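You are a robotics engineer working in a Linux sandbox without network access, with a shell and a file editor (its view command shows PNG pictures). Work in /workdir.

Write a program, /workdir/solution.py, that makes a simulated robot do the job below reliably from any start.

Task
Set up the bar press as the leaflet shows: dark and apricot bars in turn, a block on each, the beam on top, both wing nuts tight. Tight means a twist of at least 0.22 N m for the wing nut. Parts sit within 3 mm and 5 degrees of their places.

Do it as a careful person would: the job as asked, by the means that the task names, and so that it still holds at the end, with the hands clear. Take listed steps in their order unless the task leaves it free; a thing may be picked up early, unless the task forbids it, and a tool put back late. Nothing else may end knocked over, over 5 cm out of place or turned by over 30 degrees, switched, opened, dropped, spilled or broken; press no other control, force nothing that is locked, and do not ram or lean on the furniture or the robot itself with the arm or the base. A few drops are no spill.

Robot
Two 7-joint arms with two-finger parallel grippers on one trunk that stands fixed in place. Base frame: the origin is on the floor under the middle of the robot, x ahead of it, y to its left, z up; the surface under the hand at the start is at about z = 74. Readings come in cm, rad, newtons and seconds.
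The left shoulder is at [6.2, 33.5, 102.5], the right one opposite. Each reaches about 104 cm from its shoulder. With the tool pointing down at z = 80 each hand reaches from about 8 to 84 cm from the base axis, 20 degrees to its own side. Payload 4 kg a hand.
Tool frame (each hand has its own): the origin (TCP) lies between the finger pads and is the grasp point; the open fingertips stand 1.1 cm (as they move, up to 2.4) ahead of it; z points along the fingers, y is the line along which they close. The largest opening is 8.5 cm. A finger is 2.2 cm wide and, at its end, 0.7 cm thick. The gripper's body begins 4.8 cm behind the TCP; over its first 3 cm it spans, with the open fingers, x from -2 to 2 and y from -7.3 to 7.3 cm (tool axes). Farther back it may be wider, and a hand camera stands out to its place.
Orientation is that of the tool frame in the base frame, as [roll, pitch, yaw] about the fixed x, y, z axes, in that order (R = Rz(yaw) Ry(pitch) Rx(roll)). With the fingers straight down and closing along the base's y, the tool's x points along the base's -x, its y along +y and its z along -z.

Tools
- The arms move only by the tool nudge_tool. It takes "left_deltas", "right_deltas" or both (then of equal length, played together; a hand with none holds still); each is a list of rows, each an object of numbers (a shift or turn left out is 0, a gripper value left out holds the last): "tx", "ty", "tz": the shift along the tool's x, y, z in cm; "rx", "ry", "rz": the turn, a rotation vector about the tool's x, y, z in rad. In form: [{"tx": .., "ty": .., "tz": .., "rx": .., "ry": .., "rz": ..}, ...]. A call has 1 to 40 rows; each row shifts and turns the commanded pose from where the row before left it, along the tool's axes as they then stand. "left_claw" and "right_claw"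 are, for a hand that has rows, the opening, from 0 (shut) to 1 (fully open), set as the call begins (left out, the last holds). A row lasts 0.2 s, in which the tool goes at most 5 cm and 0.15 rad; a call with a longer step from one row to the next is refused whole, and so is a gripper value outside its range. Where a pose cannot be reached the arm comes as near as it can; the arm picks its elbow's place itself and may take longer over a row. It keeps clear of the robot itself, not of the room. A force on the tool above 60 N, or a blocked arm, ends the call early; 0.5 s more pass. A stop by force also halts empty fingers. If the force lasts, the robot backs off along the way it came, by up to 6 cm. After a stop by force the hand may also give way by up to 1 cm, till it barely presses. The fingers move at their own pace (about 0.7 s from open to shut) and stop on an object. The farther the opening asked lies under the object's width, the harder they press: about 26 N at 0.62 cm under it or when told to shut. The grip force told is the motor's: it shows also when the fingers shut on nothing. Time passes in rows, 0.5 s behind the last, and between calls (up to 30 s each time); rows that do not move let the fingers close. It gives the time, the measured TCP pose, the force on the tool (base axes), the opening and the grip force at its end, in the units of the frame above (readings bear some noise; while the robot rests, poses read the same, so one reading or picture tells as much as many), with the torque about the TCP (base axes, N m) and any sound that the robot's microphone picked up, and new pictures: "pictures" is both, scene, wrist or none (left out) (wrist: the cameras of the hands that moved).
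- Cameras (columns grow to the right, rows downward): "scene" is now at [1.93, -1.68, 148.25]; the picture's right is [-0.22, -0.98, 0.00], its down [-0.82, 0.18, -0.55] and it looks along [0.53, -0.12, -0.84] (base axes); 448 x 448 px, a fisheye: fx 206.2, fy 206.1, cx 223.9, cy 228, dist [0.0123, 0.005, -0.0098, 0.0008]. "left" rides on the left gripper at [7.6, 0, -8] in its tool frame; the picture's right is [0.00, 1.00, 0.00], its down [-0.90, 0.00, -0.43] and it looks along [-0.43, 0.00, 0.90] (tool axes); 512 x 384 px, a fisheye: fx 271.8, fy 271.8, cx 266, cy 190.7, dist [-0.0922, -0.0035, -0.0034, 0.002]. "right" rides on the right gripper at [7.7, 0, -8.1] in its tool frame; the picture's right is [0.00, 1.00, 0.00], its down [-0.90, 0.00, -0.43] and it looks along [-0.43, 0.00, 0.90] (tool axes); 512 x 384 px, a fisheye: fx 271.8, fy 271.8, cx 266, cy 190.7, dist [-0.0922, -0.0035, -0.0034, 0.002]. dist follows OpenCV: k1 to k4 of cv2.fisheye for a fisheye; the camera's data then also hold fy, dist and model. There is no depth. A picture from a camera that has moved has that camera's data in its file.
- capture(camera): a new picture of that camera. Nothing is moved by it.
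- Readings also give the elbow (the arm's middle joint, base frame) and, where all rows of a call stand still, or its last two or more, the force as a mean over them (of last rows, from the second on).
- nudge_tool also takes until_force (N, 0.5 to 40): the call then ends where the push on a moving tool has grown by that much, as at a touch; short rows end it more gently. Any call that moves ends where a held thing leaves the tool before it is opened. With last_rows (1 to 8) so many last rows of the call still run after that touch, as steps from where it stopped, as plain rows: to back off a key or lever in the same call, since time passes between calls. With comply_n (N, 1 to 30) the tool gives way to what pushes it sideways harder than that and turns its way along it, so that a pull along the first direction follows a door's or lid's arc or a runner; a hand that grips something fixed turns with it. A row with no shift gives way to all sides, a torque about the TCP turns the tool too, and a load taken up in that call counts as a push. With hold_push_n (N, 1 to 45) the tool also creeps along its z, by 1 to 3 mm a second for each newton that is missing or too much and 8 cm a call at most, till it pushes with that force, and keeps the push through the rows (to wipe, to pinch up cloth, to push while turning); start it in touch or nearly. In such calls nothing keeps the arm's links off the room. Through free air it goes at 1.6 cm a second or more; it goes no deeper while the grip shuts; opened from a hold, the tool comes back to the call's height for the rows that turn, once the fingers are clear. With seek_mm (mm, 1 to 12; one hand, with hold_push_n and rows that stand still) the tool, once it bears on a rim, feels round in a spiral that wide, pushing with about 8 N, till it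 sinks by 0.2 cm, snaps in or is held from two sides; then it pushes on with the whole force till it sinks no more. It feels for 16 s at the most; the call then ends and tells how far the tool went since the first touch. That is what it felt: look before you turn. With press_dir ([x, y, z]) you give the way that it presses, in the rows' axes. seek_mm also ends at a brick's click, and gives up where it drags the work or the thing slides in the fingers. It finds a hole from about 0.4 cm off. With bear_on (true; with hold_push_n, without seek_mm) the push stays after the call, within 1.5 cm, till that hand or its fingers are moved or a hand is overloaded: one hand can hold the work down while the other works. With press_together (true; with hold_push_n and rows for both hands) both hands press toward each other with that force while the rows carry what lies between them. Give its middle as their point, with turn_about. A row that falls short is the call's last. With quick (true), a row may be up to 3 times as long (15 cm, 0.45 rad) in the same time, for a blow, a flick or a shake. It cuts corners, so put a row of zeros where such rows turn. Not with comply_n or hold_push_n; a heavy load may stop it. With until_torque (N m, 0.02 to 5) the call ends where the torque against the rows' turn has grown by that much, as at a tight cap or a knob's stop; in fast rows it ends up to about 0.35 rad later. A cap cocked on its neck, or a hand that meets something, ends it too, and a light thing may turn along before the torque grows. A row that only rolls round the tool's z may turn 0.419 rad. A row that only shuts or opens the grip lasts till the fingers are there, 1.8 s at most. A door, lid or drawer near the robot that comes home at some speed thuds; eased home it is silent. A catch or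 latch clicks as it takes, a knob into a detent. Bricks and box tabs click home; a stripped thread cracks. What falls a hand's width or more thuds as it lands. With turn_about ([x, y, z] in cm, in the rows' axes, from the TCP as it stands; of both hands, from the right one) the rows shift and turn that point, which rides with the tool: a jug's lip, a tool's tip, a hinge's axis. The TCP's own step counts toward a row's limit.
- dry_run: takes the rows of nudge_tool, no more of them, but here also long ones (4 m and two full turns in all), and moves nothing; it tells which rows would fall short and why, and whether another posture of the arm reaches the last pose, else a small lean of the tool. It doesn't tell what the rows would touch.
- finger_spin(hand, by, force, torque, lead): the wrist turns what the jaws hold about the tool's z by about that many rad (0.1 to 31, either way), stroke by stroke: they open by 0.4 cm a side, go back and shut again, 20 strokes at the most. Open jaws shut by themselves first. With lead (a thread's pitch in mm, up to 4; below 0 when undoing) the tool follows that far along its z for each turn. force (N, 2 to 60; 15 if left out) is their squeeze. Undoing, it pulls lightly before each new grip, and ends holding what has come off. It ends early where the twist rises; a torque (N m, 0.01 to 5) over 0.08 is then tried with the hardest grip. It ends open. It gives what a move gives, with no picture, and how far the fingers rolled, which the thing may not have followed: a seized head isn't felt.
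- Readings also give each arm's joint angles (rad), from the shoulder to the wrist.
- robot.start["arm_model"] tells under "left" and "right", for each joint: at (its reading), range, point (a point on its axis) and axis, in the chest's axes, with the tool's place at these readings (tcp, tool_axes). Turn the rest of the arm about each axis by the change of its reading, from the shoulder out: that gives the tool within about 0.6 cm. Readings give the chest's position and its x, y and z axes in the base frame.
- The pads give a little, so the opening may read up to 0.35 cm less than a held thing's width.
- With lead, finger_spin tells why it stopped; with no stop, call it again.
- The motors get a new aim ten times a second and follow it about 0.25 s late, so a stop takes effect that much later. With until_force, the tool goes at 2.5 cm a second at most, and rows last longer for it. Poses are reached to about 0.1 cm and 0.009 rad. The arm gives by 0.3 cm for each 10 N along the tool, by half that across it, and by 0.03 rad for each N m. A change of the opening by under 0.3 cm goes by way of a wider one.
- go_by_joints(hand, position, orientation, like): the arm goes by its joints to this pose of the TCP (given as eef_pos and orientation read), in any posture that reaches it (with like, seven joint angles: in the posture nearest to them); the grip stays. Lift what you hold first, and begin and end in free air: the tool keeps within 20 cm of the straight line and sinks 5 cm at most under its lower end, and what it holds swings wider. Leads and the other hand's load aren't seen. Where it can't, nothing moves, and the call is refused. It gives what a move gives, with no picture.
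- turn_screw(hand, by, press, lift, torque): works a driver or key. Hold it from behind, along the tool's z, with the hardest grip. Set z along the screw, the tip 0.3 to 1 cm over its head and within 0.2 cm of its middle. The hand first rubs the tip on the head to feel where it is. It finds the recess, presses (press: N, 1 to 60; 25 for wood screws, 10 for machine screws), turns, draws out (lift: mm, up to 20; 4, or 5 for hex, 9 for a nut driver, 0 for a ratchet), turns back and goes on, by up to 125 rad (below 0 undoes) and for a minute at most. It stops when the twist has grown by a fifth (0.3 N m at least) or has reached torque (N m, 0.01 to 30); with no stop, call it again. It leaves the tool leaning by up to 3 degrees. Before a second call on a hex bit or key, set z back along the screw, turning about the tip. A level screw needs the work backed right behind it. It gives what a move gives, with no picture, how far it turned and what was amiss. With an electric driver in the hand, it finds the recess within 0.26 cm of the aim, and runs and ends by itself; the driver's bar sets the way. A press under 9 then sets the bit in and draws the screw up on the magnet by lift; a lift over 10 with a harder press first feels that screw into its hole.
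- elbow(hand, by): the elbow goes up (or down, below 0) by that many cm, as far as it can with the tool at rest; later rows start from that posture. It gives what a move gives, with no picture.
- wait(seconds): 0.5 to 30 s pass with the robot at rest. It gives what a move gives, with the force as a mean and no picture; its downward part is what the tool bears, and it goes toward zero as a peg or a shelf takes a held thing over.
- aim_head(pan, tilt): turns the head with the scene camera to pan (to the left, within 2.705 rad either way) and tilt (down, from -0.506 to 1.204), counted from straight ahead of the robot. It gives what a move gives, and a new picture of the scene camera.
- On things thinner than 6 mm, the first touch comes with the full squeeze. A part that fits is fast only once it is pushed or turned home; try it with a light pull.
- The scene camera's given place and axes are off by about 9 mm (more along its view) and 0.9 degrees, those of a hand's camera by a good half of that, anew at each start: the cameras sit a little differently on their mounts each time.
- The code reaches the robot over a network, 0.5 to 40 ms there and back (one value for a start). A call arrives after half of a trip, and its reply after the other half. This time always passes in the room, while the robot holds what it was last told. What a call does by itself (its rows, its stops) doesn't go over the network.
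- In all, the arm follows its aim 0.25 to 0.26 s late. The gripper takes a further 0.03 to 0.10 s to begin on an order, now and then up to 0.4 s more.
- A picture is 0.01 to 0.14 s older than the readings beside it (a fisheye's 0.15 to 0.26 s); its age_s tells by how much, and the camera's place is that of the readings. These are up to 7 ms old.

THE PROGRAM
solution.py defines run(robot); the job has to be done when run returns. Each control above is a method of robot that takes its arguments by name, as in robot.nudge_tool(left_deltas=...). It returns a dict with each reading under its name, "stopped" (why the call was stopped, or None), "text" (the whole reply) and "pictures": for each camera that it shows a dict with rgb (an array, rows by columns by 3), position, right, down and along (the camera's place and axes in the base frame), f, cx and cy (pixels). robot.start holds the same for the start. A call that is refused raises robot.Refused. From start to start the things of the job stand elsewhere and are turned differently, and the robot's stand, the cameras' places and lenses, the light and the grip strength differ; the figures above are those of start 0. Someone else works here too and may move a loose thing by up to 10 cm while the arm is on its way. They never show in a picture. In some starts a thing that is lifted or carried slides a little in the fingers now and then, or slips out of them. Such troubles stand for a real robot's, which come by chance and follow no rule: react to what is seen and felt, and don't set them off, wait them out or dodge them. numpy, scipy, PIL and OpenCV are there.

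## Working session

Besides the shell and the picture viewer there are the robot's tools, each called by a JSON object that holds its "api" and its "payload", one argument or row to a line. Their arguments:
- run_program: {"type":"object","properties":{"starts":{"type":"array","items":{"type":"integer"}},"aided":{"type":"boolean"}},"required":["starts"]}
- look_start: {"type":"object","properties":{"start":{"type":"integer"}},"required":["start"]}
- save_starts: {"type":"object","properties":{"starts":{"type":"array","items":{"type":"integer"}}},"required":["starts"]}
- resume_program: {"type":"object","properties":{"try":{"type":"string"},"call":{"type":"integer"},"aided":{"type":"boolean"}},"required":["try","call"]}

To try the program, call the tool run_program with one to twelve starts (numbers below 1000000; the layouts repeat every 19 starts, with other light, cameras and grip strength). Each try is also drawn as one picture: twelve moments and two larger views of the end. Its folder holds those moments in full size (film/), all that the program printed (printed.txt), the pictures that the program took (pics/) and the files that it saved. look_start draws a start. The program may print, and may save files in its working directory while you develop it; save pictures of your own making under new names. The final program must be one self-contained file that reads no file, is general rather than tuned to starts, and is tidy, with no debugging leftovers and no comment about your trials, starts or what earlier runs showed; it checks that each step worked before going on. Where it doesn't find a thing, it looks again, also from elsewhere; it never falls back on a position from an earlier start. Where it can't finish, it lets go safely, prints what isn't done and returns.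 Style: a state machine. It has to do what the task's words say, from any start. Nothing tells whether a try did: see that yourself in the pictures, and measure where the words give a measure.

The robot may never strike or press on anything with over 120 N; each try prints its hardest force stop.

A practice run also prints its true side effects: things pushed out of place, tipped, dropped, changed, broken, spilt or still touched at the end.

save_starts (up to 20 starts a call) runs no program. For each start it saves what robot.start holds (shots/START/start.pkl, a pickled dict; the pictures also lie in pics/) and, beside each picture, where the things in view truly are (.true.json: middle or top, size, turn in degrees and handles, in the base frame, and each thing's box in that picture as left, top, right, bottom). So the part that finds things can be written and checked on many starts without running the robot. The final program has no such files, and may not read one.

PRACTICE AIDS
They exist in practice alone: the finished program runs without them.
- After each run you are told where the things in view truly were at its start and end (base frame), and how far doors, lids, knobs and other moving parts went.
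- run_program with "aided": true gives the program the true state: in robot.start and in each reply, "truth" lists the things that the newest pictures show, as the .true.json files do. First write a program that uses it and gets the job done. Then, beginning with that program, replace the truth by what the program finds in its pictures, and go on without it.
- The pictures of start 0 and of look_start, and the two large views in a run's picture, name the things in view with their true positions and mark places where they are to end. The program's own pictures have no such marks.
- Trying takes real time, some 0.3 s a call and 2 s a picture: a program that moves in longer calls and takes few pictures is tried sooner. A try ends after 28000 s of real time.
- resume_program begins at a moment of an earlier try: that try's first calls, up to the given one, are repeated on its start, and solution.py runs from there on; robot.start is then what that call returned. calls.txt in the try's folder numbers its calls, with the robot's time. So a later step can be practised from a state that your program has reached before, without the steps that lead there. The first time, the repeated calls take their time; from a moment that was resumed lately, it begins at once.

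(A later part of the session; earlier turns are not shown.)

```bash
cd /workdir; cat src/b_view.py src/c_fit.py src/e_find.py
```

```text
# ---------------------------------------------------------------- pictures

def camera_pose(picture):
    pose = shift(*picture["position"])
    pose[:3, :3] = Rotation.from_matrix(np.array([picture["right"], picture["down"], picture["along"]]).T).as_matrix()
    return pose


class View:
    """A picture from a hand camera. `mounts` holds, by hand, the camera's pose in the tool frame."""

    def __init__(self, picture, hand, tool, opening, mounts):
        self.hand, self.tool, self.opening, self.mounts = hand, tool, opening, mounts
        self.rgb = np.asarray(picture["rgb"]).astype(np.float32)
        self.focal = np.array([picture["f"], picture.get("fy", picture["f"])])
        self.centre = np.array([picture["cx"], picture["cy"]])
        self.lens = np.r_[np.array(picture["dist"])[::-1], 1.0]
        self.gripper = np.concatenate([finger_boxes(opening), palm_boxes(FULL_OPENING)]) + [[-0.15], [0.15]]
        self.tones, self.likenesses = None, {}

    @property
    def camera(self):
        return self.tool @ self.mounts[self.hand]

    def pixels(self, local):
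        """Fisheye projection of points in the camera's own frame."""
        radius = np.hypot(local[..., 0], local[..., 1]) + 1e-12
        angle = np.arctan2(radius, local[..., 2])
        bent = angle * np.polyval(self.lens, np.minimum(angle, 1.5) ** 2)
        return self.centre + self.focal * local[..., :2] * (bent / radius)[..., None]

    def project(self, points):
        return self.pixels(apply(inverse(self.camera), points))

    def sees(self, points, things=()):
        """Which points are in the picture, hidden neither by the gripper nor by one of the things."""
        eye = self.camera[:3, 3]
        pixels = self.project(points)
        seen = ((pixels > 5) & (pixels < np.array(self.rgb.shape[1::-1]) - 6)).all(-1)
        seen &= np.linalg.norm(pixels - self.centre, axis=-1) < 0.9 * self.focal[0]
        rays = points - eye
        reach = 1 - 0.1 / np.linalg.norm(rays, axis=-1)
        for pose, boxes in [(self.tool, self.gripper)] + [(t.pose, t.shape.boxes) for t in things]:
            seen &= ~ray_hits(boxes, apply(inverse(pose), eye), rays @ pose[:3, :3], reach)
        return seen

    def likeness(self, colour):
        """How well each pixel agrees with a colour, from 0 to 1."""
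        if self.tones is None:
            logs = np.log(self.rgb + 6)
            ground = level_grid(around(self.camera[:3, 3], 30), 1.0, MAT_Z)
            ground = ground[self.sees(ground) & (ground[..., 0] > WORK_AREA[0][0] + 10)]
            grey = sample(logs, self.project(ground)[None])[0]
            red, green, blue = np.moveaxis(logs - np.median(grey, axis=0), -1, 0)
            self.tones = dict(light=green, warm=red - blue, ruddy=red - 2 * green + blue)
        if colour not in self.likenesses:
            self.likenesses[colour] = colour(**self.tones).astype(np.float32)
        return self.likenesses[colour]


def level_grid(area, cell, z):
    """The middles of the cells of a level grid over ((x from, to), (y from, to)), in rows of x."""
    ticks = [np.arange(low + cell / 2, high, cell) for low, high in area]
    return np.stack(np.meshgrid(*ticks, [z], indexing="ij"), -1)[:, :, 0]


def around(point, radius):
    return np.round(point[:2])[:, None] + (-radius, radius)


def sample(image, pixels):
    pixels = pixels.astype(np.float32)
    return cv2.remap(image, pixels[..., 0], pixels[..., 1], cv2.INTER_LINEAR, borderMode=cv2.BORDER_REPLICATE)



def ramp(values, low, high):
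    return ((values - low) / (high - low)).clip(0, 1)


def golden(light, warm, ruddy):
    """Pale wood, and apricot too."""
    return ramp(warm + 0.3 * np.minimum(light, 0) - ruddy, 0.1, 0.45)


def apricot(light, warm, ruddy):
    return ramp(warm + 0.5 * light - ruddy, 0.5, 0.9)


def brown(light, warm, ruddy):
    return ramp(warm + 2 * ruddy - 0.3 * light, 0.1, 0.55) * ramp(ruddy - 0.1 * warm, -0.03, 0.04) * ramp(light, -2, -1.5)


def dark(light, warm, ruddy):
    return np.maximum(brown(light, warm, ruddy), ramp(-light, 0.35, 0.9))


def white(light, warm, ruddy):
    return ramp(light - np.maximum(warm - 0.1, 0), 0.0, 0.55)


def printed(light, warm, ruddy):
    return np.maximum(ramp(light, 0.1, 0.35), golden(light, warm, ruddy))


def bluish(light, warm, ruddy):
    return ramp(-warm, -0.12, 0.18)


def busy(light, warm, ruddy):
    """Small glints and shades, as on a shiny nut."""
    return np.sqrt(np.maximum(cv2.cornerMinEigenVal(np.float32(light.clip(-1.2, 1)), 9, 3), 0))


def steel(light, warm, ruddy):
    return ramp(light - np.maximum(warm - 0.1, 0), -0.5, 0.8) - brown(light, warm, ruddy)


class Plan:
    """The views laid over one another on a level plane; what lies at that level shows sharply."""

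    CELL = 0.25

    def __init__(self, views, area, z, things=()):
        self.points = level_grid(area, self.CELL, z)
        coarse = level_grid(area, 1.0, z)
        self.layers = []
        for view in views:
            rays = view.camera[:3, 3] - coarse
            weight = cv2.erode(view.sees(coarse, things) * rays[..., 2] ** 4 / (rays ** 2).sum(-1) ** 3, None)
            if weight.any():
                self.layers.append([view] + [cv2.resize(a.astype(np.float32), self.points.shape[1::-1])
                                             for a in (view.project(coarse), weight)])
        self.weight = sum((weight for _, _, weight in self.layers), np.full(self.points.shape[:2], 1e-9))

    def paint(self, colour):
        return sum(sample(view.likeness(colour), pixels) * weight for view, pixels, weight in self.layers) / self.weight

    def respond(self, picture, stencil, yaws):
        """The best answer of the picture to a stencil at each place, and the yaw that gives it.

        A stencil is a list of (weight, boxes): it adds up the weighted means over those areas.
        """
        radius = np.ceil(max(np.linalg.norm(np.array(boxes), axis=-1).max() for _, boxes in stencil))
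        cells = level_grid(around(np.zeros(2), radius + self.CELL / 2), self.CELL, 0)
        best, best_yaw = np.full(picture.shape, -np.inf), np.zeros(picture.shape)
        for yaw in yaws:
            turned = apply(turn(z=-yaw), cells.reshape(-1, 3))
            covers = [(weight, ramp(-box_distance(np.array(boxes), turned), -0.12, 0.12)) for weight, boxes in stencil]
            kernel = sum(weight * cover / cover.sum() for weight, cover in covers).reshape(cells.shape[:2])
            answer = cv2.filter2D(picture.astype(np.float32), -1, kernel.astype(np.float32))
            best_yaw[answer > best] = yaw
            best = np.maximum(best, answer)
        return best * cv2.erode(np.float32(self.weight > 1e-6), np.ones((13, 13))), best_yaw
# ---------------------------------------------------------------- fitting shapes to pictures

ALL_FREE = np.array([1, 1, 1, 0.2, 0.2, 0.2])
PROPPED = ALL_FREE.copy()
FIXED_HEIGHT = np.array([1, 1, 0, 0, 0, 0.2])
IN_FINGERS = np.array([1, 0, 1, 0, 0.2, 0])
MOUNT_SPREAD = np.array([0.6, 0.6, 0.6, 0.015, 0.015, 0.015])


def visible_edges(view, thing, others, outline_only):
    """The edge samples of a thing that the view shows well, with the way outward across each."""
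    shape = thing.shape
    eye = apply(inverse(thing.pose), view.camera[:3, 3])
    rays = shape.points - eye
    across = unit(np.cross(rays, shape.tangents))
    widths = np.einsum("nfk,nk->nf", shape.faces, across)
    across *= np.where(widths.sum(1) > 0, -1, 1)[:, None]
    outline = widths.prod(1) >= 0
    inward = unit(shape.faces).sum(1)
    points = shape.points + shape.rounding * (inward + np.where(outline[:, None], across, -unit(inward)))
    if outline_only:
        keep = outline & ~ray_hits(shape.boxes, eye, rays + 0.2 * across)
    else:
        facing = np.einsum("nfk,nk->nf", shape.faces[:, ::-1], rays) > 0
        pixels_wide = np.abs(widths) * view.focal[0] / np.linalg.norm(rays, axis=1)[:, None]
        keep = ~(facing & (pixels_wide > 0.6) & (pixels_wide < 2.0)).any(1)
    keep &= view.sees(apply(thing.pose, shape.points), [thing, *others])
    return points[keep], across[keep]


def find_edges(view, thing, reach, others=(), colour=None):
    """Looks across each visible edge, `reach` pixels to both sides, for the step in the picture.

    With `colour`, only the outline is sought, where that colour ends.
    Gives the edge points, the pixels found, the directions searched, and which were found.
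    """
    points, across = visible_edges(view, thing, others, colour is not None)
    if not len(points):
        return points, np.zeros((0, 2)), np.zeros((0, 2)), np.zeros(0, bool)
    pixels = view.project(apply(thing.pose, points))
    normals = unit(view.project(apply(thing.pose, points + 0.01 * across)) - pixels)
    offsets = np.arange(-reach - 1, reach + 1.01, 0.5)
    line = pixels[:, None] + offsets[:, None] * normals[:, None]
    sideways = normals[:, None, ::-1] * (1, -1)
    image = view.rgb if colour is None else view.likeness(colour)
    profile = sum(sample(image, line + k * sideways) for k in range(-2, 3)) / 5
    slope = profile[:, :-2] - profile[:, 2:]
    slope = np.linalg.norm(slope, axis=2) / 8 if colour is None else slope / 0.1
    inner = slope[:, 1:-1]
    peaks = inner * ((inner >= slope[:, :-2]) & (inner > slope[:, 2:]) & (inner > 1))
    best = (peaks * np.exp(-(offsets[2:-2] / reach) ** 2)).argmax(1)
    before, at, after = (slope[np.arange(len(best)), best + k] for k in range(3))
    offset = offsets[best + 2] + (0.25 * (before - after) / np.minimum(before - 2 * at + after, -1e-6)).clip(-0.5, 0.5)
    return points, pixels + offset[:, None] * normals, normals, peaks.max(1) > 0


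def fit(thing, views, reaches, spread=ALL_FREE, others=(), colour=None, calibrate=(), axes=None):
    """Moves the thing's pose until its edges lie on those in the views.

    `spread` tells how far each of the six freedoms may be off, in the thing's own axes. The cameras of the
    hands in `calibrate` are corrected along with it. Gives the share of the edges that then match.
    """
    origin = shift(*thing.middle) @ turn(z=heading(thing.pose)) if axes is None else axes
    within = inverse(origin) @ thing.pose
    spread = np.concatenate([spread] + [MOUNT_SPREAD] * len(calibrate))
    mounts = views[0].mounts
    first_mounts = dict(mounts)

    def errors(values, clues):
        steps = (values * spread).reshape(-1, 6)
        thing.pose = origin @ small_step(steps[0]) @ within
        for hand, step in zip(calibrate, steps[1:]):
            mounts[hand] = first_mounts[hand] @ small_step(step)
        return np.concatenate([((view.project(apply(thing.pose, points[found])) - pixels[found]) * normals[found]).sum(1)
                               for view, (points, pixels, normals, found) in zip(views, clues)])

    values, free = np.zeros(len(spread)), np.flatnonzero(spread)
    for reach in reaches:
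        clues = [find_edges(view, thing, reach, others, colour) for view in views]
        error = errors(values, clues)
        jacobian = np.array([errors(values + 1e-3 * np.eye(len(values))[k], clues) - error for k in free]).T / 1e-3
        step = np.zeros(len(free))
        for scale in (reach / 2, reach / 4, reach / 4, reach / 5):
            weighted = jacobian.T / (1 + ((error + jacobian @ step) / scale) ** 2)
            step = -np.linalg.solve(weighted @ jacobian + np.eye(len(free)), weighted @ error + values[free])
        values[free] += step
        error = errors(values, clues)
    return (np.abs(error) < 0.8).sum() / max(20, sum(len(clue[0]) for clue in clues))


# ---------------------------------------------------------------- finding things

@dataclass
class Kind:
    """How to find one kind of thing: it shows as `stencil` in `colour` on the plan at height `level`.

    `rests` are the poses it may have, from that spot of the plan; `spread` tells how far it may be off them.
    """
    shape: Shape
    colour: object
    outline: object
    level: float
    stencil: list
    rests: list
    yaws: tuple = (0, 180)
    least_match: float = 0.45


def patch(length, width, margin=1.0):
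    """The stencil of a rectangle with these half sizes that stands out from what is around it."""
    sides = [box(length, (s * (width + 0.3), s * (width + 0.3 + margin)), 1) for s in (-1, 1)]
    ends = [box((s * (length + 0.3), s * (length + 0.3 + margin)), width, 1) for s in (-1, 1)]
    return [(1, [box(length, width, 1)]), (-0.6, sides), (-0.4, ends)]


def on_level(shape, attitude):
    """The pose of the shape in that attitude, over the origin and just touching its level."""
    pose = attitude @ shift(*-shape.middle)
    return shift(z=-lowest(shape, pose)) @ pose


def resting(shape, spread, *rolls):
    """Poses of the shape rolled by these degrees, each with the spread."""
    return [(on_level(shape, turn(x=np.radians(roll))), spread) for roll in rolls]


MAT_STENCIL = [(2 * side, [box(42, (s * 18, s * (18 - 2 * side)), 1) for s in (-1, 1)]) for side in (1, -1)]
MAT_STENCIL += [(2 * side, [box((s * 42, s * (42 - 3 * side)), 18, 1) for s in (-1, 1)]) for side in (1, -1)]
BAR_RESTS = resting(BAR, FIXED_HEIGHT, 0, 90) + resting(BAR, PROPPED, 0, 35, -35)
BLOCK_RESTS = resting(BLOCK, FIXED_HEIGHT, 0, 90, -90, 111.8, -111.8, 180) + resting(BLOCK, PROPPED, 0, 30, -30)
NUT_RESTS = [(turn(z=yaw) @ pose, spread) for yaw in np.arange(0, np.pi, np.pi / 8)
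             for pose, spread in resting(NUT, FIXED_HEIGHT, 0) + resting(NUT, ALL_FREE, 90, -90)]
GROUND = ("table", "mat", "tray")
KINDS = {
    "leaflet": Kind(LEAFLET, printed, white, 74.6, [(1, [box(21, (0.2, 4), 1)]), (-1.5, [box(21, (-2.5, -0.2), 1)])],
                    [(shift(z=0.6) @ turn(x=-np.pi / 6), FIXED_HEIGHT * 3)], (-120, -60)),
    "mat": Kind(MAT, bluish, bluish, MAT_Z, MAT_STENCIL, [(shift(z=MAT_Z - TABLE_Z), FIXED_HEIGHT)], (70, 110), 0.15),
    "tray": Kind(TRAY, white, white, 76.2, patch(12, 5.75), [(np.eye(4), FIXED_HEIGHT)], least_match=0.3),
    "base": Kind(BASE, golden, golden, 77.7, patch(12.8, 6.6), [(shift(z=BASE_HEIGHT), FIXED_HEIGHT)], least_match=0.1),
    "wall": Kind(WALL, white, None, 80.3, patch(8.8, 0.5), [(shift(z=0.5), FIXED_HEIGHT)]),
    "plate": Kind(PLATE, steel, None, 79.4, patch(4.35, 0.15, 1.2), [(shift(z=0.4), FIXED_HEIGHT)]),
    "beam": Kind(BEAM, brown, brown, 76.6, patch(12.6, 1.4), resting(BEAM, FIXED_HEIGHT, 0) + resting(BEAM, PROPPED, 0)),
    "apricot bar": Kind(BAR, apricot, golden, 76.6, patch(3.8, 1.3), BAR_RESTS),
    "block": Kind(BLOCK, golden, golden, 76.8, patch(3.9, 1.5), BLOCK_RESTS),
    "dark bar": Kind(BAR, brown, dark, 76.6, patch(3.8, 1.3), BAR_RESTS),
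    "nut": Kind(NUT, busy, None, 76.0, [(1, [box(0.8, 0.8, 1)])], NUT_RESTS, (0, 1), 0.2),
}


def on_ground(point, things):
    """The spot of the table, mat or tray under a point."""
    for name, level in (("tray", MAT_Z + 0.4), ("mat", MAT_Z)):
        if any(t.distance(np.array([[*point[:2], level - 0.1]]))[0] < 0 for t in things if t.name == name):
            return np.array([*point[:2], level])
    return np.array([*point[:2], TABLE_Z])


def best_views(views, thing, others, count=5):
    """The nearest views that show a good part of the thing."""
    points = apply(thing.pose, thing.shape.corners)
    showing = [view for view in views
               if view.sees(points).mean() > 0.3 + 0.4 * (thing.shape.high[0] < 5) and view.sees(points, others).mean() > 0.3]
    return sorted(showing, key=lambda view: np.linalg.norm(view.camera[:3, 3] - thing.middle))[:count]


def neighbours(thing, things, reach):
    points = apply(thing.pose, wireframe(thing.shape.boxes, 3))
    return [other for other in things if other is not thing and other.name not in GROUND and other.distance(points).min() < reach]


def is_propped(thing, things):
    """Whether there is a step under the thing on which it could lean."""
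    points = apply(thing.pose, thing.shape.wire)
    points[:, 2] = points[:, 2].min() + 0.6
    return any(other.distance(points).min() < 0 for other in things if other is not thing)


def refine(thing, views, things, spread):
    """Fits a thing that is roughly placed; gives the share of its edges that match."""
    kind, others = KINDS[thing.name], neighbours(thing, things, 12)
    views = best_views(views, thing, others)
    if len(views) < 2:
        return 0.0
    if kind.outline:
        fit(thing, views, (14, 9, 6, 4), spread, others, kind.outline)
    else:
        fit(thing, views, (7, 5) if thing.shape is NUT else (4,), spread, others)
    match = fit(thing, views, (3, 2, 2), spread, others)
    return match - 0.05 * (spread[3] > 0) - 0.25 * (spread is PROPPED and not is_propped(thing, things))


def turn_slots_right(wall, views, others):
    """The outline of a wall does not tell which side the slots are on; their shade does."""
    profile = [(-0.3, 0), (-0.5, 1.1), (-0.5, 2.2), (-0.5, 3.3), (-0.3, 4.4)]
    slots = np.array([(k * SLOT_PITCH, y, z) for k in range(-2, 3) for y, z in profile])

    def shade(view, pose):
        spots = np.array([apply(pose, slots + (x, 0, 0)) for x in (-0.7, 0, 0.7)])
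        before, within, after = np.log(sample(view.rgb, view.project(spots))[..., 1] + 6)
        seen = view.sees(spots[::2], [replace(wall, pose=pose), *others]).all(0)
        return (np.minimum(before, after) - within - 0.03)[seen].sum()

    log("  slots", [round(float(sum(shade(view, pose) for view in views)), 1) for pose in (wall.pose, wall.pose @ HALF_TURN)])
    wall.pose = max(wall.pose, wall.pose @ HALF_TURN, key=lambda pose: sum(shade(view, pose) for view in views))


def find(name, views, area, things, count):
    """Up to `count` things of a kind in the area, apart from the known things; the clearest first."""
    if count < 1:
        return []
    kind = KINDS[name]
    plan = Plan(views, area, kind.level, [t for t in things if t.name in ("leaflet", "shoulder bar")])
    yaws = np.radians(np.arange(*kind.yaws, max(1.5, 30 / kind.shape.high[0])))
    picture = plan.paint(kind.colour)
    if name == "mat":  # paint over what lies on it
        picture = cv2.morphologyEx(np.maximum(picture, np.median(picture)), cv2.MORPH_CLOSE, np.ones((65, 65)))
    answer, yaw = plan.respond(picture, kind.stencil, yaws)
    found, taken = [], things
    for _ in range(count + 8):
        for thing in taken:
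            near = answer > 0.1
            if thing.name == name or thing.name not in (*GROUND, "rack") and name not in GROUND:
                answer[near] *= thing.distance(plan.points[near], plumb=True) > 1.2
        peak = np.unravel_index(answer.argmax(), answer.shape)
        strength, spot = answer[peak], shift(*on_ground(plan.points[peak], things)) @ turn(z=yaw[peak])
        if strength < 0.15 or sum(score > 2 * strength + kind.least_match + 0.2 for score, _ in found) >= count:
            break
        answer[np.linalg.norm(plan.points - plan.points[peak], axis=-1) < 3] = 0
        taken = [Thing(name, kind.shape, spot @ rest) for rest, _ in kind.rests]
        matches = [refine(guess, views, things, spread) for guess, (_, spread) in zip(taken, kind.rests)]
        taken = [taken[np.argmax(matches)]] if max(matches) > kind.least_match else []
        found += [(max(matches) + 2 * strength, thing) for thing in taken]
    return [thing for _, thing in sorted(found, key=lambda pair: -pair[0])[:count]]
```

```bash
cd /workdir; cat src/e_locate.py dev.py t11.py
```

```text
# ---------------------------------------------------------------- finding a fallen thing

LEAST_SCORE = 0.8


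class StrangeEdges:
    """The edges in a view that no known thing accounts for."""

    def __init__(self, view, things):
        smooth = cv2.GaussianBlur(np.sqrt(view.rgb), (0, 0), 0.7) * 100
        dx, dy = (cv2.Sobel(smooth, -1, k, 1 - k) for k in (1, 0))
        pixels = np.argwhere(cv2.Canny(dx.astype(np.int16), dy.astype(np.int16), 110, 240, L2gradient=True))[:, ::-1]
        slopes = np.stack([dx, dy], -1)[pixels[:, 1], pixels[:, 0]]
        slopes = slopes[np.arange(len(slopes)), np.linalg.norm(slopes, axis=2).argmax(1)]
        across, weight = unit(slopes), ramp(np.linalg.norm(slopes, axis=1), -200, 600)
        for thing in (thing for thing in things if len(thing.shape.points)):
            points, outward = visible_edges(view, thing, neighbours(thing, things, 4), False)
            if len(points) > 3:
                known = view.project(apply(thing.pose, points))
                normals = unit(view.project(apply(thing.pose, points + 0.01 * outward)) - known)
                distance, nearest = cKDTree(known).query(pixels, 4)
                off = np.abs(((pixels[:, None] - known[nearest]) * normals[nearest]).sum(-1))
                parallel = np.abs((across[:, None] * normals[nearest]).sum(-1)) > 0.9
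                weight[((distance < 6) & (off < 1.6) & parallel).any(1)] = 0
        pixels, edges = pixels[weight > 0], np.c_[across, weight][weight > 0]
        distance, nearest = cKDTree(pixels).query(np.moveaxis(np.indices(view.rgb.shape[:2])[::-1], 0, -1))
        self.view, self.table = view, np.dstack([distance, edges[nearest]]).astype(np.float32)

    def near(self, pixels):
        """For the nearest edge to each pixel: its distance, the way across it, and its weight."""
        column, row = (np.round(pixels[..., k]).astype(int).clip(0, self.table.shape[1 - k] - 1) for k in (0, 1))
        found = self.table[row, column]
        return found[..., 0], found[..., 1:3], found[..., 3]

    def support(self, points, tangents, tolerance):
        """How well edges in the view, within so many pixels, bear out these pieces of edges in space."""
        pixels = self.view.project(points)
        distance, across, weight = self.near(pixels)
        skew = (unit(self.view.project(points + 0.05 * tangents) - pixels) * across).sum(-1)
        return weight * np.exp(-(distance / tolerance) ** 2 - (skew / 0.3) ** 2)


def edges_in_space(pictures, points, things):
    """Those of the points on which edges from several views meet, with the edge's direction and weight at each."""
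    def weights(picture, points):
        distance, _, weight = picture.near(picture.view.project(points))
        return weight * (distance < 1.5)

    points = points[sum(weights(picture, points) > 0 for picture in pictures) >= 3]
    planes = []
    for picture in pictures:
        pixels = picture.view.project(points)
        slopes = [((picture.view.project(points + step) - pixels) * picture.near(pixels)[1]).sum(1) for step in 0.01 * np.eye(3)]
        planes.append(unit(np.transpose(slopes)) * np.sqrt(weights(picture, points) * picture.view.sees(points, things))[:, None])
    spreads, axes = np.linalg.eigh(np.einsum("vni,vnj->nij", planes, planes))
    weight = spreads.sum(1) - 40 * spreads[:, 0]
    keep = (weight > 2) & (spreads[:, 1] > 0.1)
    return points[keep], axes[keep, :, 0], weight[keep]


def frames_along(points, directions, random):
    """A pose at each point, with its x along the direction and any roll about it."""
    sideways = unit(np.cross(directions, random.normal(size=directions.shape)))
    frames = np.tile(np.eye(4), (len(points), 1, 1))
    frames[:, :3] = np.stack([directions, sideways, np.cross(directions, sideways), points], -1)
    return frames


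def distinct_best(shape, poses, merits, count):
    """The poses of highest merit, leaving out those that are much like a better one."""
    poses = poses[np.argsort(-merits)]
    marks = np.c_[poses[:, :3, :3] @ shape.middle + poses[:, :3, 3], 2.5 * np.abs(poses[:, :3, 0]), 1.5 * np.abs(poses[:, :3, 2])]
    _, first = np.unique(np.round(marks / 0.8), axis=0, return_index=True)
    return poses[np.sort(first)[:count]]


def jolts(shape, size, count, random):
    """Random small steps of a shape about its middle."""
    steps, arm = np.tile(np.eye(4), (count, 1, 1)), max(shape.high[0], 2)
    steps[:, :3, :3] = Rotation.from_rotvec(random.normal(size=(count, 3)) * size / np.array([2, arm, arm])).as_matrix()
    steps[:, :3, 3] = random.normal(size=(count, 3)) * size * (1.5, 0.6, 0.6) + shape.middle - steps[:, :3, :3] @ shape.middle
    return steps


def misfit(thing, things):
    """By how many cm a thing cuts into others, or hangs in the air."""
    threaded = ("base",) * (thing.shape in (BEAM, NUT))
    solid = [other for other in things if other.name not in ("rack", *threaded)]
    return max(0, -0.2 - clearance(thing.shape, thing.pose, solid), clearance(thing.shape, thing.pose, things) - 0.4)


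def locate(name, views, centre, things, hints):
    """The thing that lies anyhow near the centre, or None; `hints` are poses that it may well have.

    Its edges are laid at random on strange ones, the best tries are bred, and the best of those are fitted.
    """
    shape, random = KINDS[name].shape, np.random.default_rng(len(things))
    things = [thing for thing in things if thing.distance(centre[None])[0] < 24]
    pictures = [StrangeEdges(view, things) for view in views]
    area = around(centre, 9 + shape.high[0] / 2)
    grid = np.concatenate([level_grid(area, 0.2, z).reshape(-1, 3) for z in np.arange(TABLE_Z + 0.2, FREE_AIR_Z + 1, 0.2)])
    points, directions, weights = edges_in_space(pictures, grid, things)
    on_outline = (np.abs(shape.points - shape.middle) > (shape.high - shape.low) / 2 - 0.01).sum(1) >= 2
    telling = np.flatnonzero(on_outline | (shape is not WALL))

    def merit(poses, samples, tolerance):
        picks = telling[np.linspace(0, len(telling) - 1, samples).astype(int)]
        turns = poses[:, :3, :3].transpose(0, 2, 1)
        spots, tangents = shape.points[picks] @ turns + poses[:, None, :3, 3], shape.tangents[picks] @ turns
        return sum(picture.support(spots, tangents, tolerance) for picture in pictures).mean(1)

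    def score(guess):
        match = fit(guess, views, (4, 3, 2, 2), ALL_FREE, neighbours(guess, things, 10)) - misfit(guess, things)
        strangeness = merit(guess.pose[None], 200, 1.5)[0]
        guess.why = (round(match, 2), round(float(strangeness), 2))  # dev
        return match + 0.3 * strangeness - (match < 0.47)

    poses = []
    if len(points):
        seen, own = random.choice(len(points), 60000, p=weights ** 4 / (weights ** 4).sum()), random.choice(telling, 60000)
        poses = (frames_along(points[seen], directions[seen] * random.choice((-1, 1), (len(seen), 1)), random)
                 @ np.linalg.inv(frames_along(shape.points[own], shape.tangents[own], random)))
        poses = poses[(poses[:, 2, :3] @ shape.corners.T).min(1) + poses[:, 2, 3] > TABLE_Z - 0.5]
        poses = distinct_best(shape, poses, merit(poses, 24, 5), 600)
        for size, count in ((0.4, 300), (0.3, 150), (0.2, 80), (0.15, 40), (0.1, 25), (0.06, 12)):
            poses = np.concatenate([poses, np.resize(poses, (6000, 4, 4)) @ jolts(shape, size, 6000, random)])
            poses = distinct_best(shape, poses, merit(poses, 48, 1.5 + 7 * size), count)
    guesses = [Thing(name, shape, pose) for pose in (*hints, *poses)]
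    scores = [score(guess) for guess in guesses]
    log("  locate", name, len(hints), [(int(k), round(float(scores[k]), 2), *map(float, guesses[k].why), guesses[k].middle.round(1).tolist()) for k in np.argsort(scores)[::-1][:3]])
    return guesses[np.argmax(scores)] if max(scores, default=0) > LEAST_SCORE else None
import pickle,glob,json,time,traceback
for f in sorted(glob.glob('/workdir/src/*.py')): exec(compile(open(f).read(),f,'exec'))
from PIL import Image
np.set_printoptions(precision=2,suppress=True,linewidth=160)
def load(path):
    L=pickle.load(open(path,'rb')); m={v[1]:inverse(v[2])@camera_pose(v[0]) for v in L[::-1]}
    return [View(*v,m) for v in L],m
def truth(s):
    seen={}
    for c in ('scene','left','right'):
        for t in json.load(open(f'/workdir/shots/{s%19}/pics/000_{c}.true.json'))['things']: seen[(t['name'],tuple(t['centre']))]=t
    return list(seen.values())
def u8(a): return np.clip(a,0,255).astype(np.uint8)
def save(ims,out='/workdir/v/a.png',cols=3):
    ims=[u8(i if i.ndim==3 else np.dstack([i]*3)) for i in ims]
    h=max(i.shape[0] for i in ims);w=max(i.shape[1] for i in ims);rows=-(-len(ims)//cols)
    S=np.zeros((rows*h,cols*w,3),np.uint8)
    for k,i in enumerate(ims): S[k//cols*h:k//cols*h+i.shape[0],k%cols*w:k%cols*w+i.shape[1]]=i
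    Image.fromarray(S).save(out)
def overlay(v,things,s=2,at=None,half=(60,80)):
    im=u8(cv2.resize(v.rgb,None,fx=s,fy=s,interpolation=cv2.INTER_CUBIC)).copy()
    for t in things:
        P=apply(t.pose,t.shape.points); P=P[v.sees(P,things)]
        for u in v.project(P): cv2.circle(im,tuple(int(a) for a in np.round((u*s+(s-1)/2)*4)),3,(0,255,0),-1,cv2.LINE_AA,2)
    if at is not None:
        u=np.clip(v.project(np.array(at,float)),0,511);u=(u*s).astype(int);b=200*s;im=cv2.copyMakeBorder(im,b,b,b,b,0)
        im=im[u[1]+b-half[0]*s:u[1]+b+half[0]*s,u[0]+b-half[1]*s:u[0]+b+half[1]*s]
    return im
def data(s):
    V,m=load(sorted(glob.glob(f'/workdir/runs/00[89]_start{s}/views.pkl'))[-1])
    import os
    if os.path.exists(f'/workdir/v/mounts{s}.pkl'): m.update(pickle.load(open(f'/workdir/v/mounts{s}.pkl','rb'))[0])
    return V
LAY=[s for s in range(19) if s!=1]
def things_of(s):
    sh={k:v.shape for k,v in KINDS.items()}; sh['rack']=RACK; sh['table']=TABLE.shape; sh['shoulder bar']=SHOULDER_BAR.shape
    return [Thing(n,sh[n],p) for n,p in pickle.load(open(f'/workdir/v/things{s}.pkl','rb'))]
def run_views(d):
    m=pickle.load(open(f'{d}/mounts.pkl','rb')) if glob.glob(f'{d}/mounts.pkl') else {h:np.eye(4) for h in HANDS}
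    return {int(f[-8:-4]):View(*pickle.load(open(f,'rb'))[:4],m) for f in sorted(glob.glob(f'{d}/view*.pkl'))}
def facing(v,c,half=3.2,res=55,normal=None,up=(0,0,1)):
    """picture rectified on a plane through c; red ticks every cm"""
    n=unit(v.camera[:3,3]-c) if normal is None else unit(np.array(normal,float)); r=unit(np.cross(up,n)); u=np.cross(n,r)
    t=np.arange(-half,half,1/res); G=c+t[None,:,None]*r-t[:,None,None]*u
    px=v.project(G).astype(np.float32); im=u8(cv2.remap(v.rgb,px[...,0],px[...,1],cv2.INTER_CUBIC)).copy()
    for k in np.arange(-int(half),int(half)+.1,.5):
        i=int(round((k+half)*res)); L=4+6*(k%1==0)+8*(k==0)
        if 0<=i<len(t): im[:L,i]=im[i,:L]=im[-L:,i]=im[i,-L:]=(255,0,0)
    return im
SHAPES = dict(BASE=BASE, WALL=WALL, PLATE=PLATE, BAR=BAR, BLOCK=BLOCK, BEAM=BEAM, NUT=NUT, MAT=MAT, TRAY=TRAY, LEAFLET=LEAFLET, RACK=RACK, TABLE=TABLE.shape, SB=SHOULDER_BAR.shape)
def state_things(d,n=None):
    f=sorted(glob.glob(f'{d}/state*.pkl')); f=f[-1] if n is None else f'{d}/state{n:04d}.pkl'
    return [Thing(a,SHAPES[s],p) for a,s,p in pickle.load(open(f,'rb'))['things']]
def job_of(d,n=None):
    f=sorted(glob.glob(f'{d}/state*.pkl')); f=f[-1] if n is None else f'{d}/state{n:04d}.pkl'
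    D=pickle.load(open(f,'rb'))
    class R: start={**D['start'],'pictures':pickle.load(open('/workdir/shots/0/start.pkl','rb'))['pictures']}
    job=Job(R); job.arms.mounts.update(D['mounts']); job.things=[Thing(a,SHAPES[s],p) for a,s,p in D['things']]; job.base,=job.named('base'); job.area=D['area']
    for p,i in zip(job.places,D['parts']): p.part=None if i is None else job.things[i]
    if D.get('place') is not None: job.place=job.places[D['place']]
    if D.get('part'): i,n,s,p=D['part']; job.part=Thing(n,SHAPES[s],p) if i is None else job.things[i]
    job.loads={h:replace(job.part,pose=p) for h,p in D.get('loads',{}).items()}
    if D.get('transfer'): h,g,w,goal,purpose=D['transfer']; job.transfer=Transfer(job.part,h,Grip(g,w,0),goal,0,purpose)
    return job
def log(*a): print(*a)
def drops(pat='runs/029_start*'):
    out=[]
    for f in sorted(glob.glob(pat+'/drop*.pkl')):
        d=f.rsplit('/',1)[0]; D=pickle.load(open(f,'rb')); m=pickle.load(open(f'{d}/mounts.pkl','rb'))
        D['views']=lambda d=d,D=D,m=m:[View(*pickle.load(open(g,'rb')),m) for g in sorted(glob.glob(f'{d}/view*.pkl')) if D['first']<int(g[-8:-4])<=D['last']]
        D['things']=lambda d=d,D=D:state_things(d,D['last']); D['id']=d.split('start')[1]+':'+D['item']; out.append(D)
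    return out
def label(im,t): im=u8(im).copy(); cv2.putText(im,t,(4,14),0,0.5,(255,0,0),1); return im
exec(open('/workdir/dev.py').read())
import sys
d=sys.argv[1]; a,b=int(sys.argv[2]),int(sys.argv[3]); V=run_views(d); K=[k for k in V if a<=k<=b]
at=np.array(eval(sys.argv[4])) if len(sys.argv)>4 else None
T=state_things(d,int(sys.argv[5])) if len(sys.argv)>5 else []
save([label(overlay(V[k],T,2 if at is not None else 1,at=at,half=(120,150)),str(k)) for k in K],cols=3); print(K)
```

```bash
cd /workdir; cat runs/030_start21/log.txt | cut -c1-230 | head -120; ls runs/030_start21 | head -50
```

```text
[0s #0] > survey
[31s #19] > calibrate
[77s #39] calibrated 0.937 [56.78 11.   77.75] 1.57
[77s #39] > take_stock
[77s #39] wall [[66.2, 36.0, 78.1], [61.4, 36.1, 78.1]]
[77s #39] plate [[44.4, 33.5, 77.6], [47.8, 33.5, 77.6], [51.2, 33.6, 77.6], [54.6, 33.6, 77.6], [41.0, 33.5, 77.6]]
[77s #39] beam [[41.7, 13.2, 76.2]]
[77s #39] apricot bar [[63.3, -19.3, 76.8], [51.4, -33.2, 75.8]]
[77s #39] block [[35.4, -16.5, 77.2], [50.8, -7.5, 77.2], [40.7, -4.3, 77.2], [40.3, -27.4, 77.2]]
[77s #39] dark bar [[75.1, -16.5, 75.0], [73.0, 8.1, 75.0]]
[77s #39] nut [[53.0, -24.8, 76.5], [43.3, -15.6, 76.5]]
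[115s #45] inspect wall left [0.65 0.68] moved by [ 0.   -0.01  0.  ]
[115s #45]   slots [-0.6, 8.7]
[115s #45]   plan fit left 1.0 0.003 at [66.21 35.94 78.1 ] tilt 0.0 grip [-0.    0.    5.02] [ 0.  0. -1.]
[126s #49]   hover 0.856 [0.01 0.12 0.  ] True
[130s #51]   at grip [-0.03 -0.04  0.08] [-0.3 -0.7 -0.2] 
[131s #52]   closed [-0.03 -0.04  0.05] [ 0.7 -0.9  0.4] 0.99 37.9
[133s #53] INJECT s
[145s #58]   load 0.622 [ 0.01  0.35 -0.  ] [-0.   -0.    2.15]
[145s #58]   base 1.0 [ 0.   -0.04 -0.  ] -1.252
[149s #62]   settled (0, 0) [-2.84 -0.16 16.99] [ 3. 49. -1.] [ 0.1 -1.  -1.1] False 0.99
[151s #63]   entered [-2.75 -0.29 10.49] [ 4. 51.  0.] [-0.3  0.2 -1.3] True 0.99
[153s #64]   slid [ 4.56 -0.68 11.68] [ 2. 47. -1.] [-0.3  0.1  1. ] False 0.99
[155s #65]   level [ 4.34 -0.23  7.43] [-3.  4. -3.] [0.8 1.4 0.9] False 0.99
[156s #66]   seated [ 3.64 -0.23  6.74] [-3. -0. -2.] [-0.7  0.2 -0.2] True 0.99
[162s #71]   pressed 0.454
[162s #71] SETBACK press_home the wall is not seated
[162s #71] > recover
[165s #73] > search
[192s #91]   locate wall 2 [(8, 1.44, 0.81, 2.12, [52.3, 11.2, 79.5]), (6, 1.43, 0.8, 2.09, [52.3, 11.2, 79.5]), (0, 1.43, 0.82, 2.03, [52.3, 11.2, 79.5])]
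[192s #91]   slots [38.0, -2.6]
[192s #91]   plan fit right 1.0 0.068 at [52.25 11.19 79.46] tilt 3.495 grip [-0.    0.    5.02] [ 0.  0. -1.]
[235s #96]   hover 0.9 [-0.01 -0.06  0.  ] True
[239s #98]   at grip [-0.02  0.02 -0.04] [-0.1 -0.5 -0.1] 
[240s #99]   closed [-0.02 -0.02 -0.04] [ 1.  -0.3 -0.5] 1.01 37.6
[251s #105]   load 0.658 [0.02 0.23 0.01] [0.   0.02 1.82]
[251s #105]   base 0.936 [0.02 0.13 0.  ] 0.768
[252s #107]   settled (0, 0) [-2.78  0.1  16.97] [-5. 48. -1.] [0.6 0.8 0.1] False 1.01
[254s #108]   entered [-2.49  0.13  8.27] [-3. 48. -2.] [-0.3  0.  -0.7] False 1.01
[256s #109]   slid [0.01 0.23 9.08] [-3. 52. -1.] [-0.8 -1.1 -0.3] True 1.01
[258s #110]   level [0.08 0.24 5.  ] [-1.  1. -2.] [-0.7 -0.4 -1.5] False 1.01
[259s #111]   seated [ 0.07 -0.05 -0.6 ] [-1.  3. -0.] [-0.7   0.39  3.9 ] False 1.01
[266s #116]   pressed -0.049
[280s #124] inspect wall left [0.65 0.68] moved by [ 0.06 -0.08  0.  ]
[280s #124]   slots [-0.6, 8.9]
[280s #124]   plan fit left 1.0 0.003 at [61.44 35.91 78.1 ] tilt 0.0 grip [-0.    0.    5.02] [ 0.  0. -1.]
[290s #128]   hover 0.811 [0.   0.12 0.  ] True
[294s #130]   at grip [-0.    0.01  0.05] [ 0.4 -0.5  0.4] 
[295s #131]   closed [-0.    0.01 -0.07] [-1.1  0.3  0.6] 1.03 38.3
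[297s #132] INJECT b
[297s #132]   plan fit left 1.0 0.003 at [61.44 35.94 78.1 ] tilt 0.0 grip [0.   0.   5.09] [ 0.  0. -1.]
[306s #137]   load 0.654 [-0.    0.49 -0.  ] [ 0.   -0.01  1.19]
[306s #137]   base 0.13 [-0.01 -0.01 -0.  ] -1.573
[306s #137] SETBACK insert the base is not where it was
[306s #137] > recover
[308s #139] > resight
[330s #149] resight [np.float64(0.8086816720257235), np.float64(0.808)] [array([0.22, 2.27, 0.  ]), array([0.23, 2.27, 0.  ])]
[330s #149] > examine
[345s #151] elbow [ 2.57 -0.78  1.86  2.04  0.09  0.41  2.63]
[359s #161] examined 3 0.72 [ 0.13  0.   -0.02] [0. 0. 0.]
[359s #161]   slots [23.2, -0.9]
[359s #161]   plan fit left 1.0 0.003 at [41.94 -1.97 93.95] tilt 45.928 grip [ 0.13 -0.05  5.07] [ 0.  0. -1.]
[370s #163] elbow [ 3.06 -0.96  1.55  1.94  1.51  1.49 -0.29]
[372s #165] SETBACK align the left arm did not get where it should
[372s #165] > recover
[374s #167] > resight
[397s #177] resight [np.float64(0.8079470198675497), np.float64(0.8074433656957929)] [array([-0.05, -0.02,  0.  ]), array([-0.04, -0.01,  0.  ])]
[397s #177] > examine
[411s #179] elbow [ 2.72 -1.59  1.02  2.03  1.4   1.27  1.48]
[426s #189] examined 3 0.786 [-0.01 -0.   -0.04] [-0. -0.  0.]
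[426s #189]   slots [25.4, -0.5]
[426s #189]   plan fit left 1.0 0.003 at [41.94 -1.9  93.95] tilt 45.641 grip [ 0.12 -0.05  5.03] [-0. -0. -1.]
[433s #191] elbow [ 3.06 -0.92  1.59  1.94  1.49  1.44 -0.29]
[435s #193] SETBACK align the left arm did not get where it should
[435s #193] > recover
[437s #195] > resight
[460s #205] resight [np.float64(0.7772194304857621), np.float64(0.7566666666666667)] [array([ 0.01, -0.  ,  0.  ]), array([0.02, 0.01, 0.  ])]
[460s #205] > examine
[474s #207] elbow [ 2.68 -1.54  1.1   2.04  1.37  1.18  1.5 ]
[490s #217] examined 3 0.682 [0.05 0.   0.95] [ 0.   -0.01 -0.  ]
[490s #217]   slots [24.9, -0.3]
[490s #217]   plan fit left 1.0 0.008 at [42.03 -2.59 93.2 ] tilt 45.701 grip [ 0.17 -0.05  5.99] [-0.01 -0.   -1.  ]
[497s #219] elbow [ 3.06 -0.92  1.58  1.93  1.49  1.45 -0.28]
[499s #221] SETBACK align the left arm did not get where it should
[499s #221] > recover
[501s #223] > resight
[501s #224] SOUND None
[504s #224] SETBACK resight the left arm was stopped in row 15 (left hand): the held thing left the tool; the commanded pose is now the measured one
[504s #224] > recover
[504s #225] SOUND None
[505s #225] lost at [38.85 30.87 98.15]
[506s #226] > search
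[511s #227] elbow [ 1.68 -0.46  1.77  2.2   0.18  0.77 -1.92]
[518s #231] elbow [ 2.42 -0.45  2.47  1.86  0.05  1.12 -0.89]
[524s #235] elbow [ 2.25  0.07  2.33  2.37 -0.14  0.61  0.25]
[527s #239] elbow [ 2.44  0.36  2.74  2.45 -0.41  0.72  0.64]
[532s #243] elbow [ 2.82 -0.5   2.3   1.85  0.55  1.27  0.31]
[538s #247] elbow [ 2.64 -0.34  1.97  2.2   0.78  1.03  0.92]
[540s #250]   locate wall 0 [(3, -0.19, 0.42, 1.29, [33.9, 27.9, 77.6]), (2, -0.22, 0.4, 1.29, [33.9, 27.5, 77.6]), (0, -0.22, 0.38, 1.31, [33.9, 30.2, 77.5])]
[540s #250] SETBACK search no wall is to be seen
[540s #250] > recover
[568s #253] > restock
[597s #273] > take_stock
[597s #273] wall []
[597s #273] plate []
[597s #273] beam []
[597s #273] apricot bar []
[597s #273] block []
[597s #273] dark bar []
[597s #273] nut []
[597s #273] > search
[639s #294]   locate wall 0 [(4, -2.74, -2.11, 1.23, [47.4, 16.9, 84.7]), (0, -2.75, -2.11, 1.19, [47.3, 18.1, 84.8]), (1, -2.81, -2.19, 1.25, [44.9, 25.0, 86.7])]
[639s #294] SETBACK search no wall is to be seen
[639s #294] > recover
[668s #297] > restock
[692s #317] > take_stock
[692s #317] wall []
[692s #317] plate []
[692s #317] beam []
[692s #317] apricot bar []
calls.txt
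film
film.png
log.txt
mounts.pkl
pics
printed.txt
solution.py
state0039.pkl
state0073.pkl
state0117.pkl
state0149.pkl
state0177.pkl
state0205.pkl
state0226.pkl
state0273.pkl
state0317.pkl
state0339.pkl
state0361.pkl
state0384.pkl
state0426.pkl
state0448.pkl
state0469.pkl
view0006.pkl
view0007.pkl
view0010.pkl
view0011.pkl
view0014.pkl
view0015.pkl
view0018.pkl
view0019.pkl
view0023.pkl
view0026.pkl
view0029.pkl
view0033.pkl
view0036.pkl
view0039.pkl
view0042.pkl
view0045.pkl
view0049.pkl
view0058.pkl
view0076.pkl
view0079.pkl
view0082.pkl
view0085.pkl
view0088.pkl
view0091.pkl
view0096.pkl
view0105.pkl
view0121.pkl
```

```bash
cd /workdir; cat runs/030_start25/log.txt | cut -c1-230 | head -70; head -c 1500 runs/030_start25/calls.txt
```

```text
[0s #0] > survey
[31s #19] > calibrate
[77s #39] calibrated 0.957 [46.13  2.6  77.75] 1.557
[77s #39] > take_stock
[77s #39] wall [[51.1, 27.5, 78.1], [55.9, 27.5, 78.1]]
[77s #39] plate [[40.8, 25.1, 77.6], [37.4, 25.2, 77.6], [44.2, 25.2, 77.6], [34.0, 25.2, 77.6], [30.6, 25.3, 77.6]]
[77s #39] beam [[32.9, 4.7, 76.2]]
[77s #39] apricot bar [[58.2, -6.0, 76.4], [64.1, -31.9, 75.0]]
[77s #39] block [[41.2, -25.7, 77.2], [38.1, -16.4, 77.2], [49.0, -45.0, 75.8], [31.5, -42.6, 75.8]]
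[77s #39] dark bar [[54.1, -26.0, 76.8], [30.3, -31.3, 76.4]]
[77s #39] nut [[30.6, -26.7, 76.5], [25.2, -15.1, 76.5]]
[114s #45] inspect wall left [0.62 0.65] moved by [ 0.01 -0.01  0.  ]
[114s #45]   slots [-0.7, 8.1]
[114s #45]   plan fit left 1.0 0.0 at [51.08 27.49 78.1 ] tilt 0.0 grip [-0.    0.    5.02] [ 0.  0. -1.]
[125s #49]   hover 0.694 [0.   0.03 0.  ] True
[128s #51]   at grip [-0.01  0.    0.03] [-0.9 -0.3 -0.3] 
[129s #52]   closed [-0.02 -0.01  0.01] [-0.5  0.5  0.5] 1.02 40.9
[131s #53] INJECT f
[131s #53] SETBACK align Traceback (most recent call last):
  File "solution.py", line 1431, in step
    return state()
  File "solution.py", line 2041, in align
    spot = self.free_poses(self.part)[rnd.randrange(30)]; t = shift(*spot[:2, 3], 86) @ turn(x=0.5) @ shift(*-A.pose(hand)[:3, 3]) @ A.pose(hand)
           ~~~~~~~~~~~~~~~~~~~~~~~~~~^^^^^^^^^^^^^^^^^^^
IndexError: list index out of range

[131s #53] > recover
[134s #55] > resight
[156s #65] resight [np.float64(0.9077809798270894), np.float64(0.9034582132564841)] [array([-0., -0.,  0.]), array([-0., -0., -0.])]
[156s #65] > examine
[171s #67] elbow [ 2.54 -0.96  1.66  2.04  0.67  0.49  2.08]
[182s #74] elbow [ 0.99  0.16  0.82  1.83 -0.7   1.13 -1.59]
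[187s #78] examined 3 0.745 [ 0.08 -0.    0.32] [-0.   -0.01  0.  ]
[187s #78]   slots [16.4, -0.5]
[187s #78]   plan fit left 1.0 0.006 at [41.89 -2.3  93.7 ] tilt 45.53 grip [ 0.1  -0.    5.33] [-0.01  0.   -1.  ]
[194s #79] elbow [ 3.06 -0.78  1.88  1.68  0.76  1.22  0.25]
[201s #84]   load 0.605 [-0.01  0.39  0.  ] [-0.   -0.    1.61]
[201s #84]   base 0.953 [ 0.09  0.13 -0.  ] -1.276
[210s #92]   settled (0, 0) [-3.06 -0.55 16.52] [-0. 45.  2.] [ 0.2 -0.2 -1.3] False 1.02
[211s #93]   entered [-2.41 -0.08  8.41] [-1. 44.  0.] [ 1.11 -0.38 -0.5 ] False 1.02
[213s #94]   slid [ 0.39 -0.12  8.52] [ 5. 46.  0.] [-0.11  0.4   0.1 ] True 1.02
[215s #95]   level [ 0.46 -0.49  6.66] [ 4. 24.  1.] [-0.23  2.4  -0.  ] True 1.02
[216s #96]   seated [ 0.51 -1.06  3.06] [ 1. 25.  5.] [-0.57  4.79  1.5 ] True 1.02
[223s #101]   pressed -0.05
[227s #103] elbow [ 2.71 -1.13  1.54  1.09  1.19  1.79  0.88]
[233s #107] elbow [ 2.64 -0.42  2.33  1.7   0.33  1.16  1.19]
[235s #110] inspect wall left [0.65 0.68] moved by [ 0.05 -0.01  0.  ]
[235s #110]   slots [-0.6, 7.1]
[235s #110]   plan fit left 1.0 0.0 at [55.93 27.44 78.1 ] tilt 0.0 grip [-0.    0.    5.02] [ 0.  0. -1.]
[242s #111] elbow [ 2.8  -0.68  2.45  1.55  0.46  1.08 -2.02]
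[248s #115]   hover 0.832 [ 0.02 -0.05  0.  ] True
[251s #117]   at grip [ 0.08 -0.01  0.01] [0.4 0.  0.7] 
[252s #118]   closed [ 0.08 -0.01  0.01] [-0.1  0.  -0.1] 0.99 41.0
[254s #119] SETBACK pick the wall has slipped out of the fingers
[254s #119] > recover
[255s #120] lost at [55.96 27.45 81.52]
[258s #122] > search
[260s #123] elbow [ 2.34 -0.67  2.2   1.69  0.26  0.92 -2.03]
[266s #127] elbow [ 2.7  -0.82  2.44  1.22  0.25  1.41 -1.07]
[272s #131] elbow [ 2.56 -0.47  2.25  1.91  0.56  0.78 -0.48]
[276s #135] elbow [ 2.74 -0.28  2.6   2.12  0.33  0.43 -0.26]
[282s #139] elbow [ 3.01 -0.85  2.34  1.22  0.72  1.56  0.45]
[286s #143] elbow [ 2.86 -0.71  2.11  1.69  0.99  1.29  1.06]
[289s #146]   locate wall 0 [(10, 1.94, 0.89, 3.5, [54.1, 27.5, 77.5]), (7, 1.94, 0.89, 3.5, [54.1, 27.5, 77.5]), (2, 1.94, 0.89, 3.49, [54.1, 27.5, 77.5])]
[289s #146]   slots [0.0, 0.0]
[289s #146] SETBACK search there is no way to take the wall
[289s #146] > recover
[320s #149] > search
[327s #150] elbow [ 2.5  -0.52  2.54  1.74 -0.06  0.89 -1.74]
[332s #154] elbow [ 2.66 -0.79  2.41  1.3   0.26  1.37 -1.08]
1 0.8 s nudge_tool
2 1.6 s nudge_tool
3 9.1 s go_by_joints
4 18.8 s go_by_joints
5 19.9 s wait
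6 19.9 s capture
7 20.0 s capture
8 22.5 s nudge_tool
9 23.6 s wait
10 23.6 s capture
11 23.7 s capture
12 26.2 s nudge_tool
13 27.3 s wait
14 27.3 s capture
15 27.4 s capture
16 29.9 s nudge_tool
17 31.0 s wait
18 31.0 s capture
19 31.1 s capture
20 39.8 s nudge_tool
21 45.3 s nudge_tool
22 46.4 s wait
23 46.4 s capture
24 51.0 s nudge_tool
25 52.0 s wait
26 52.0 s capture
27 56.4 s nudge_tool
28 57.5 s wait
29 57.5 s capture
30 61.2 s nudge_tool
31 64.6 s nudge_tool
32 65.6 s wait
33 65.7 s capture
34 70.2 s nudge_tool
35 71.3 s wait
36 71.3 s capture
37 75.7 s nudge_tool
38 76.8 s wait
39 76.8 s capture
40 109.8 s nudge_tool
41 110.8 s wait
42 110.8 s capture
43 112.8 s nudge_tool
44 113.8 s wait
45 113.9 s capture
46 120.8 s nudge_tool
47 123.7 s nudge_tool
48 124.7 s wait
49 124.8 s capture
50 126.7 s nudge_tool
51 128.4 s nudge_tool
52 129.4 s nudge_tool
53 131.3 s nudge_tool
54 133.1 s wait
55 134.1 s nudge_tool
56 137.4 s nudge_tool
57 143.6 s nudge_tool
58 144.6 s wait
59 144.7 s capture
60 149.2 s nudge_tool
61 150.3 s wait
62 150.3 s capture
63 154.7 s nudge_tool
64 155.7 s wait
65 155.8 s capture
66 161.8 s nudge_tool
67 170.8 s nudge_tool
68 173.6 s elbow
69 174.7 s wait
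70 174.7 s capture
71 177.9 s nudge_tool
72 178.9 s wait
73 179.0 s capture
74 181.5 s nudge_tool
75 182.4 s elbow
76 183.4 s wait
77 183.5 s capture
78 187.2 s nudge_tool
79 194.5 s nudge_tool
80 195.4
```

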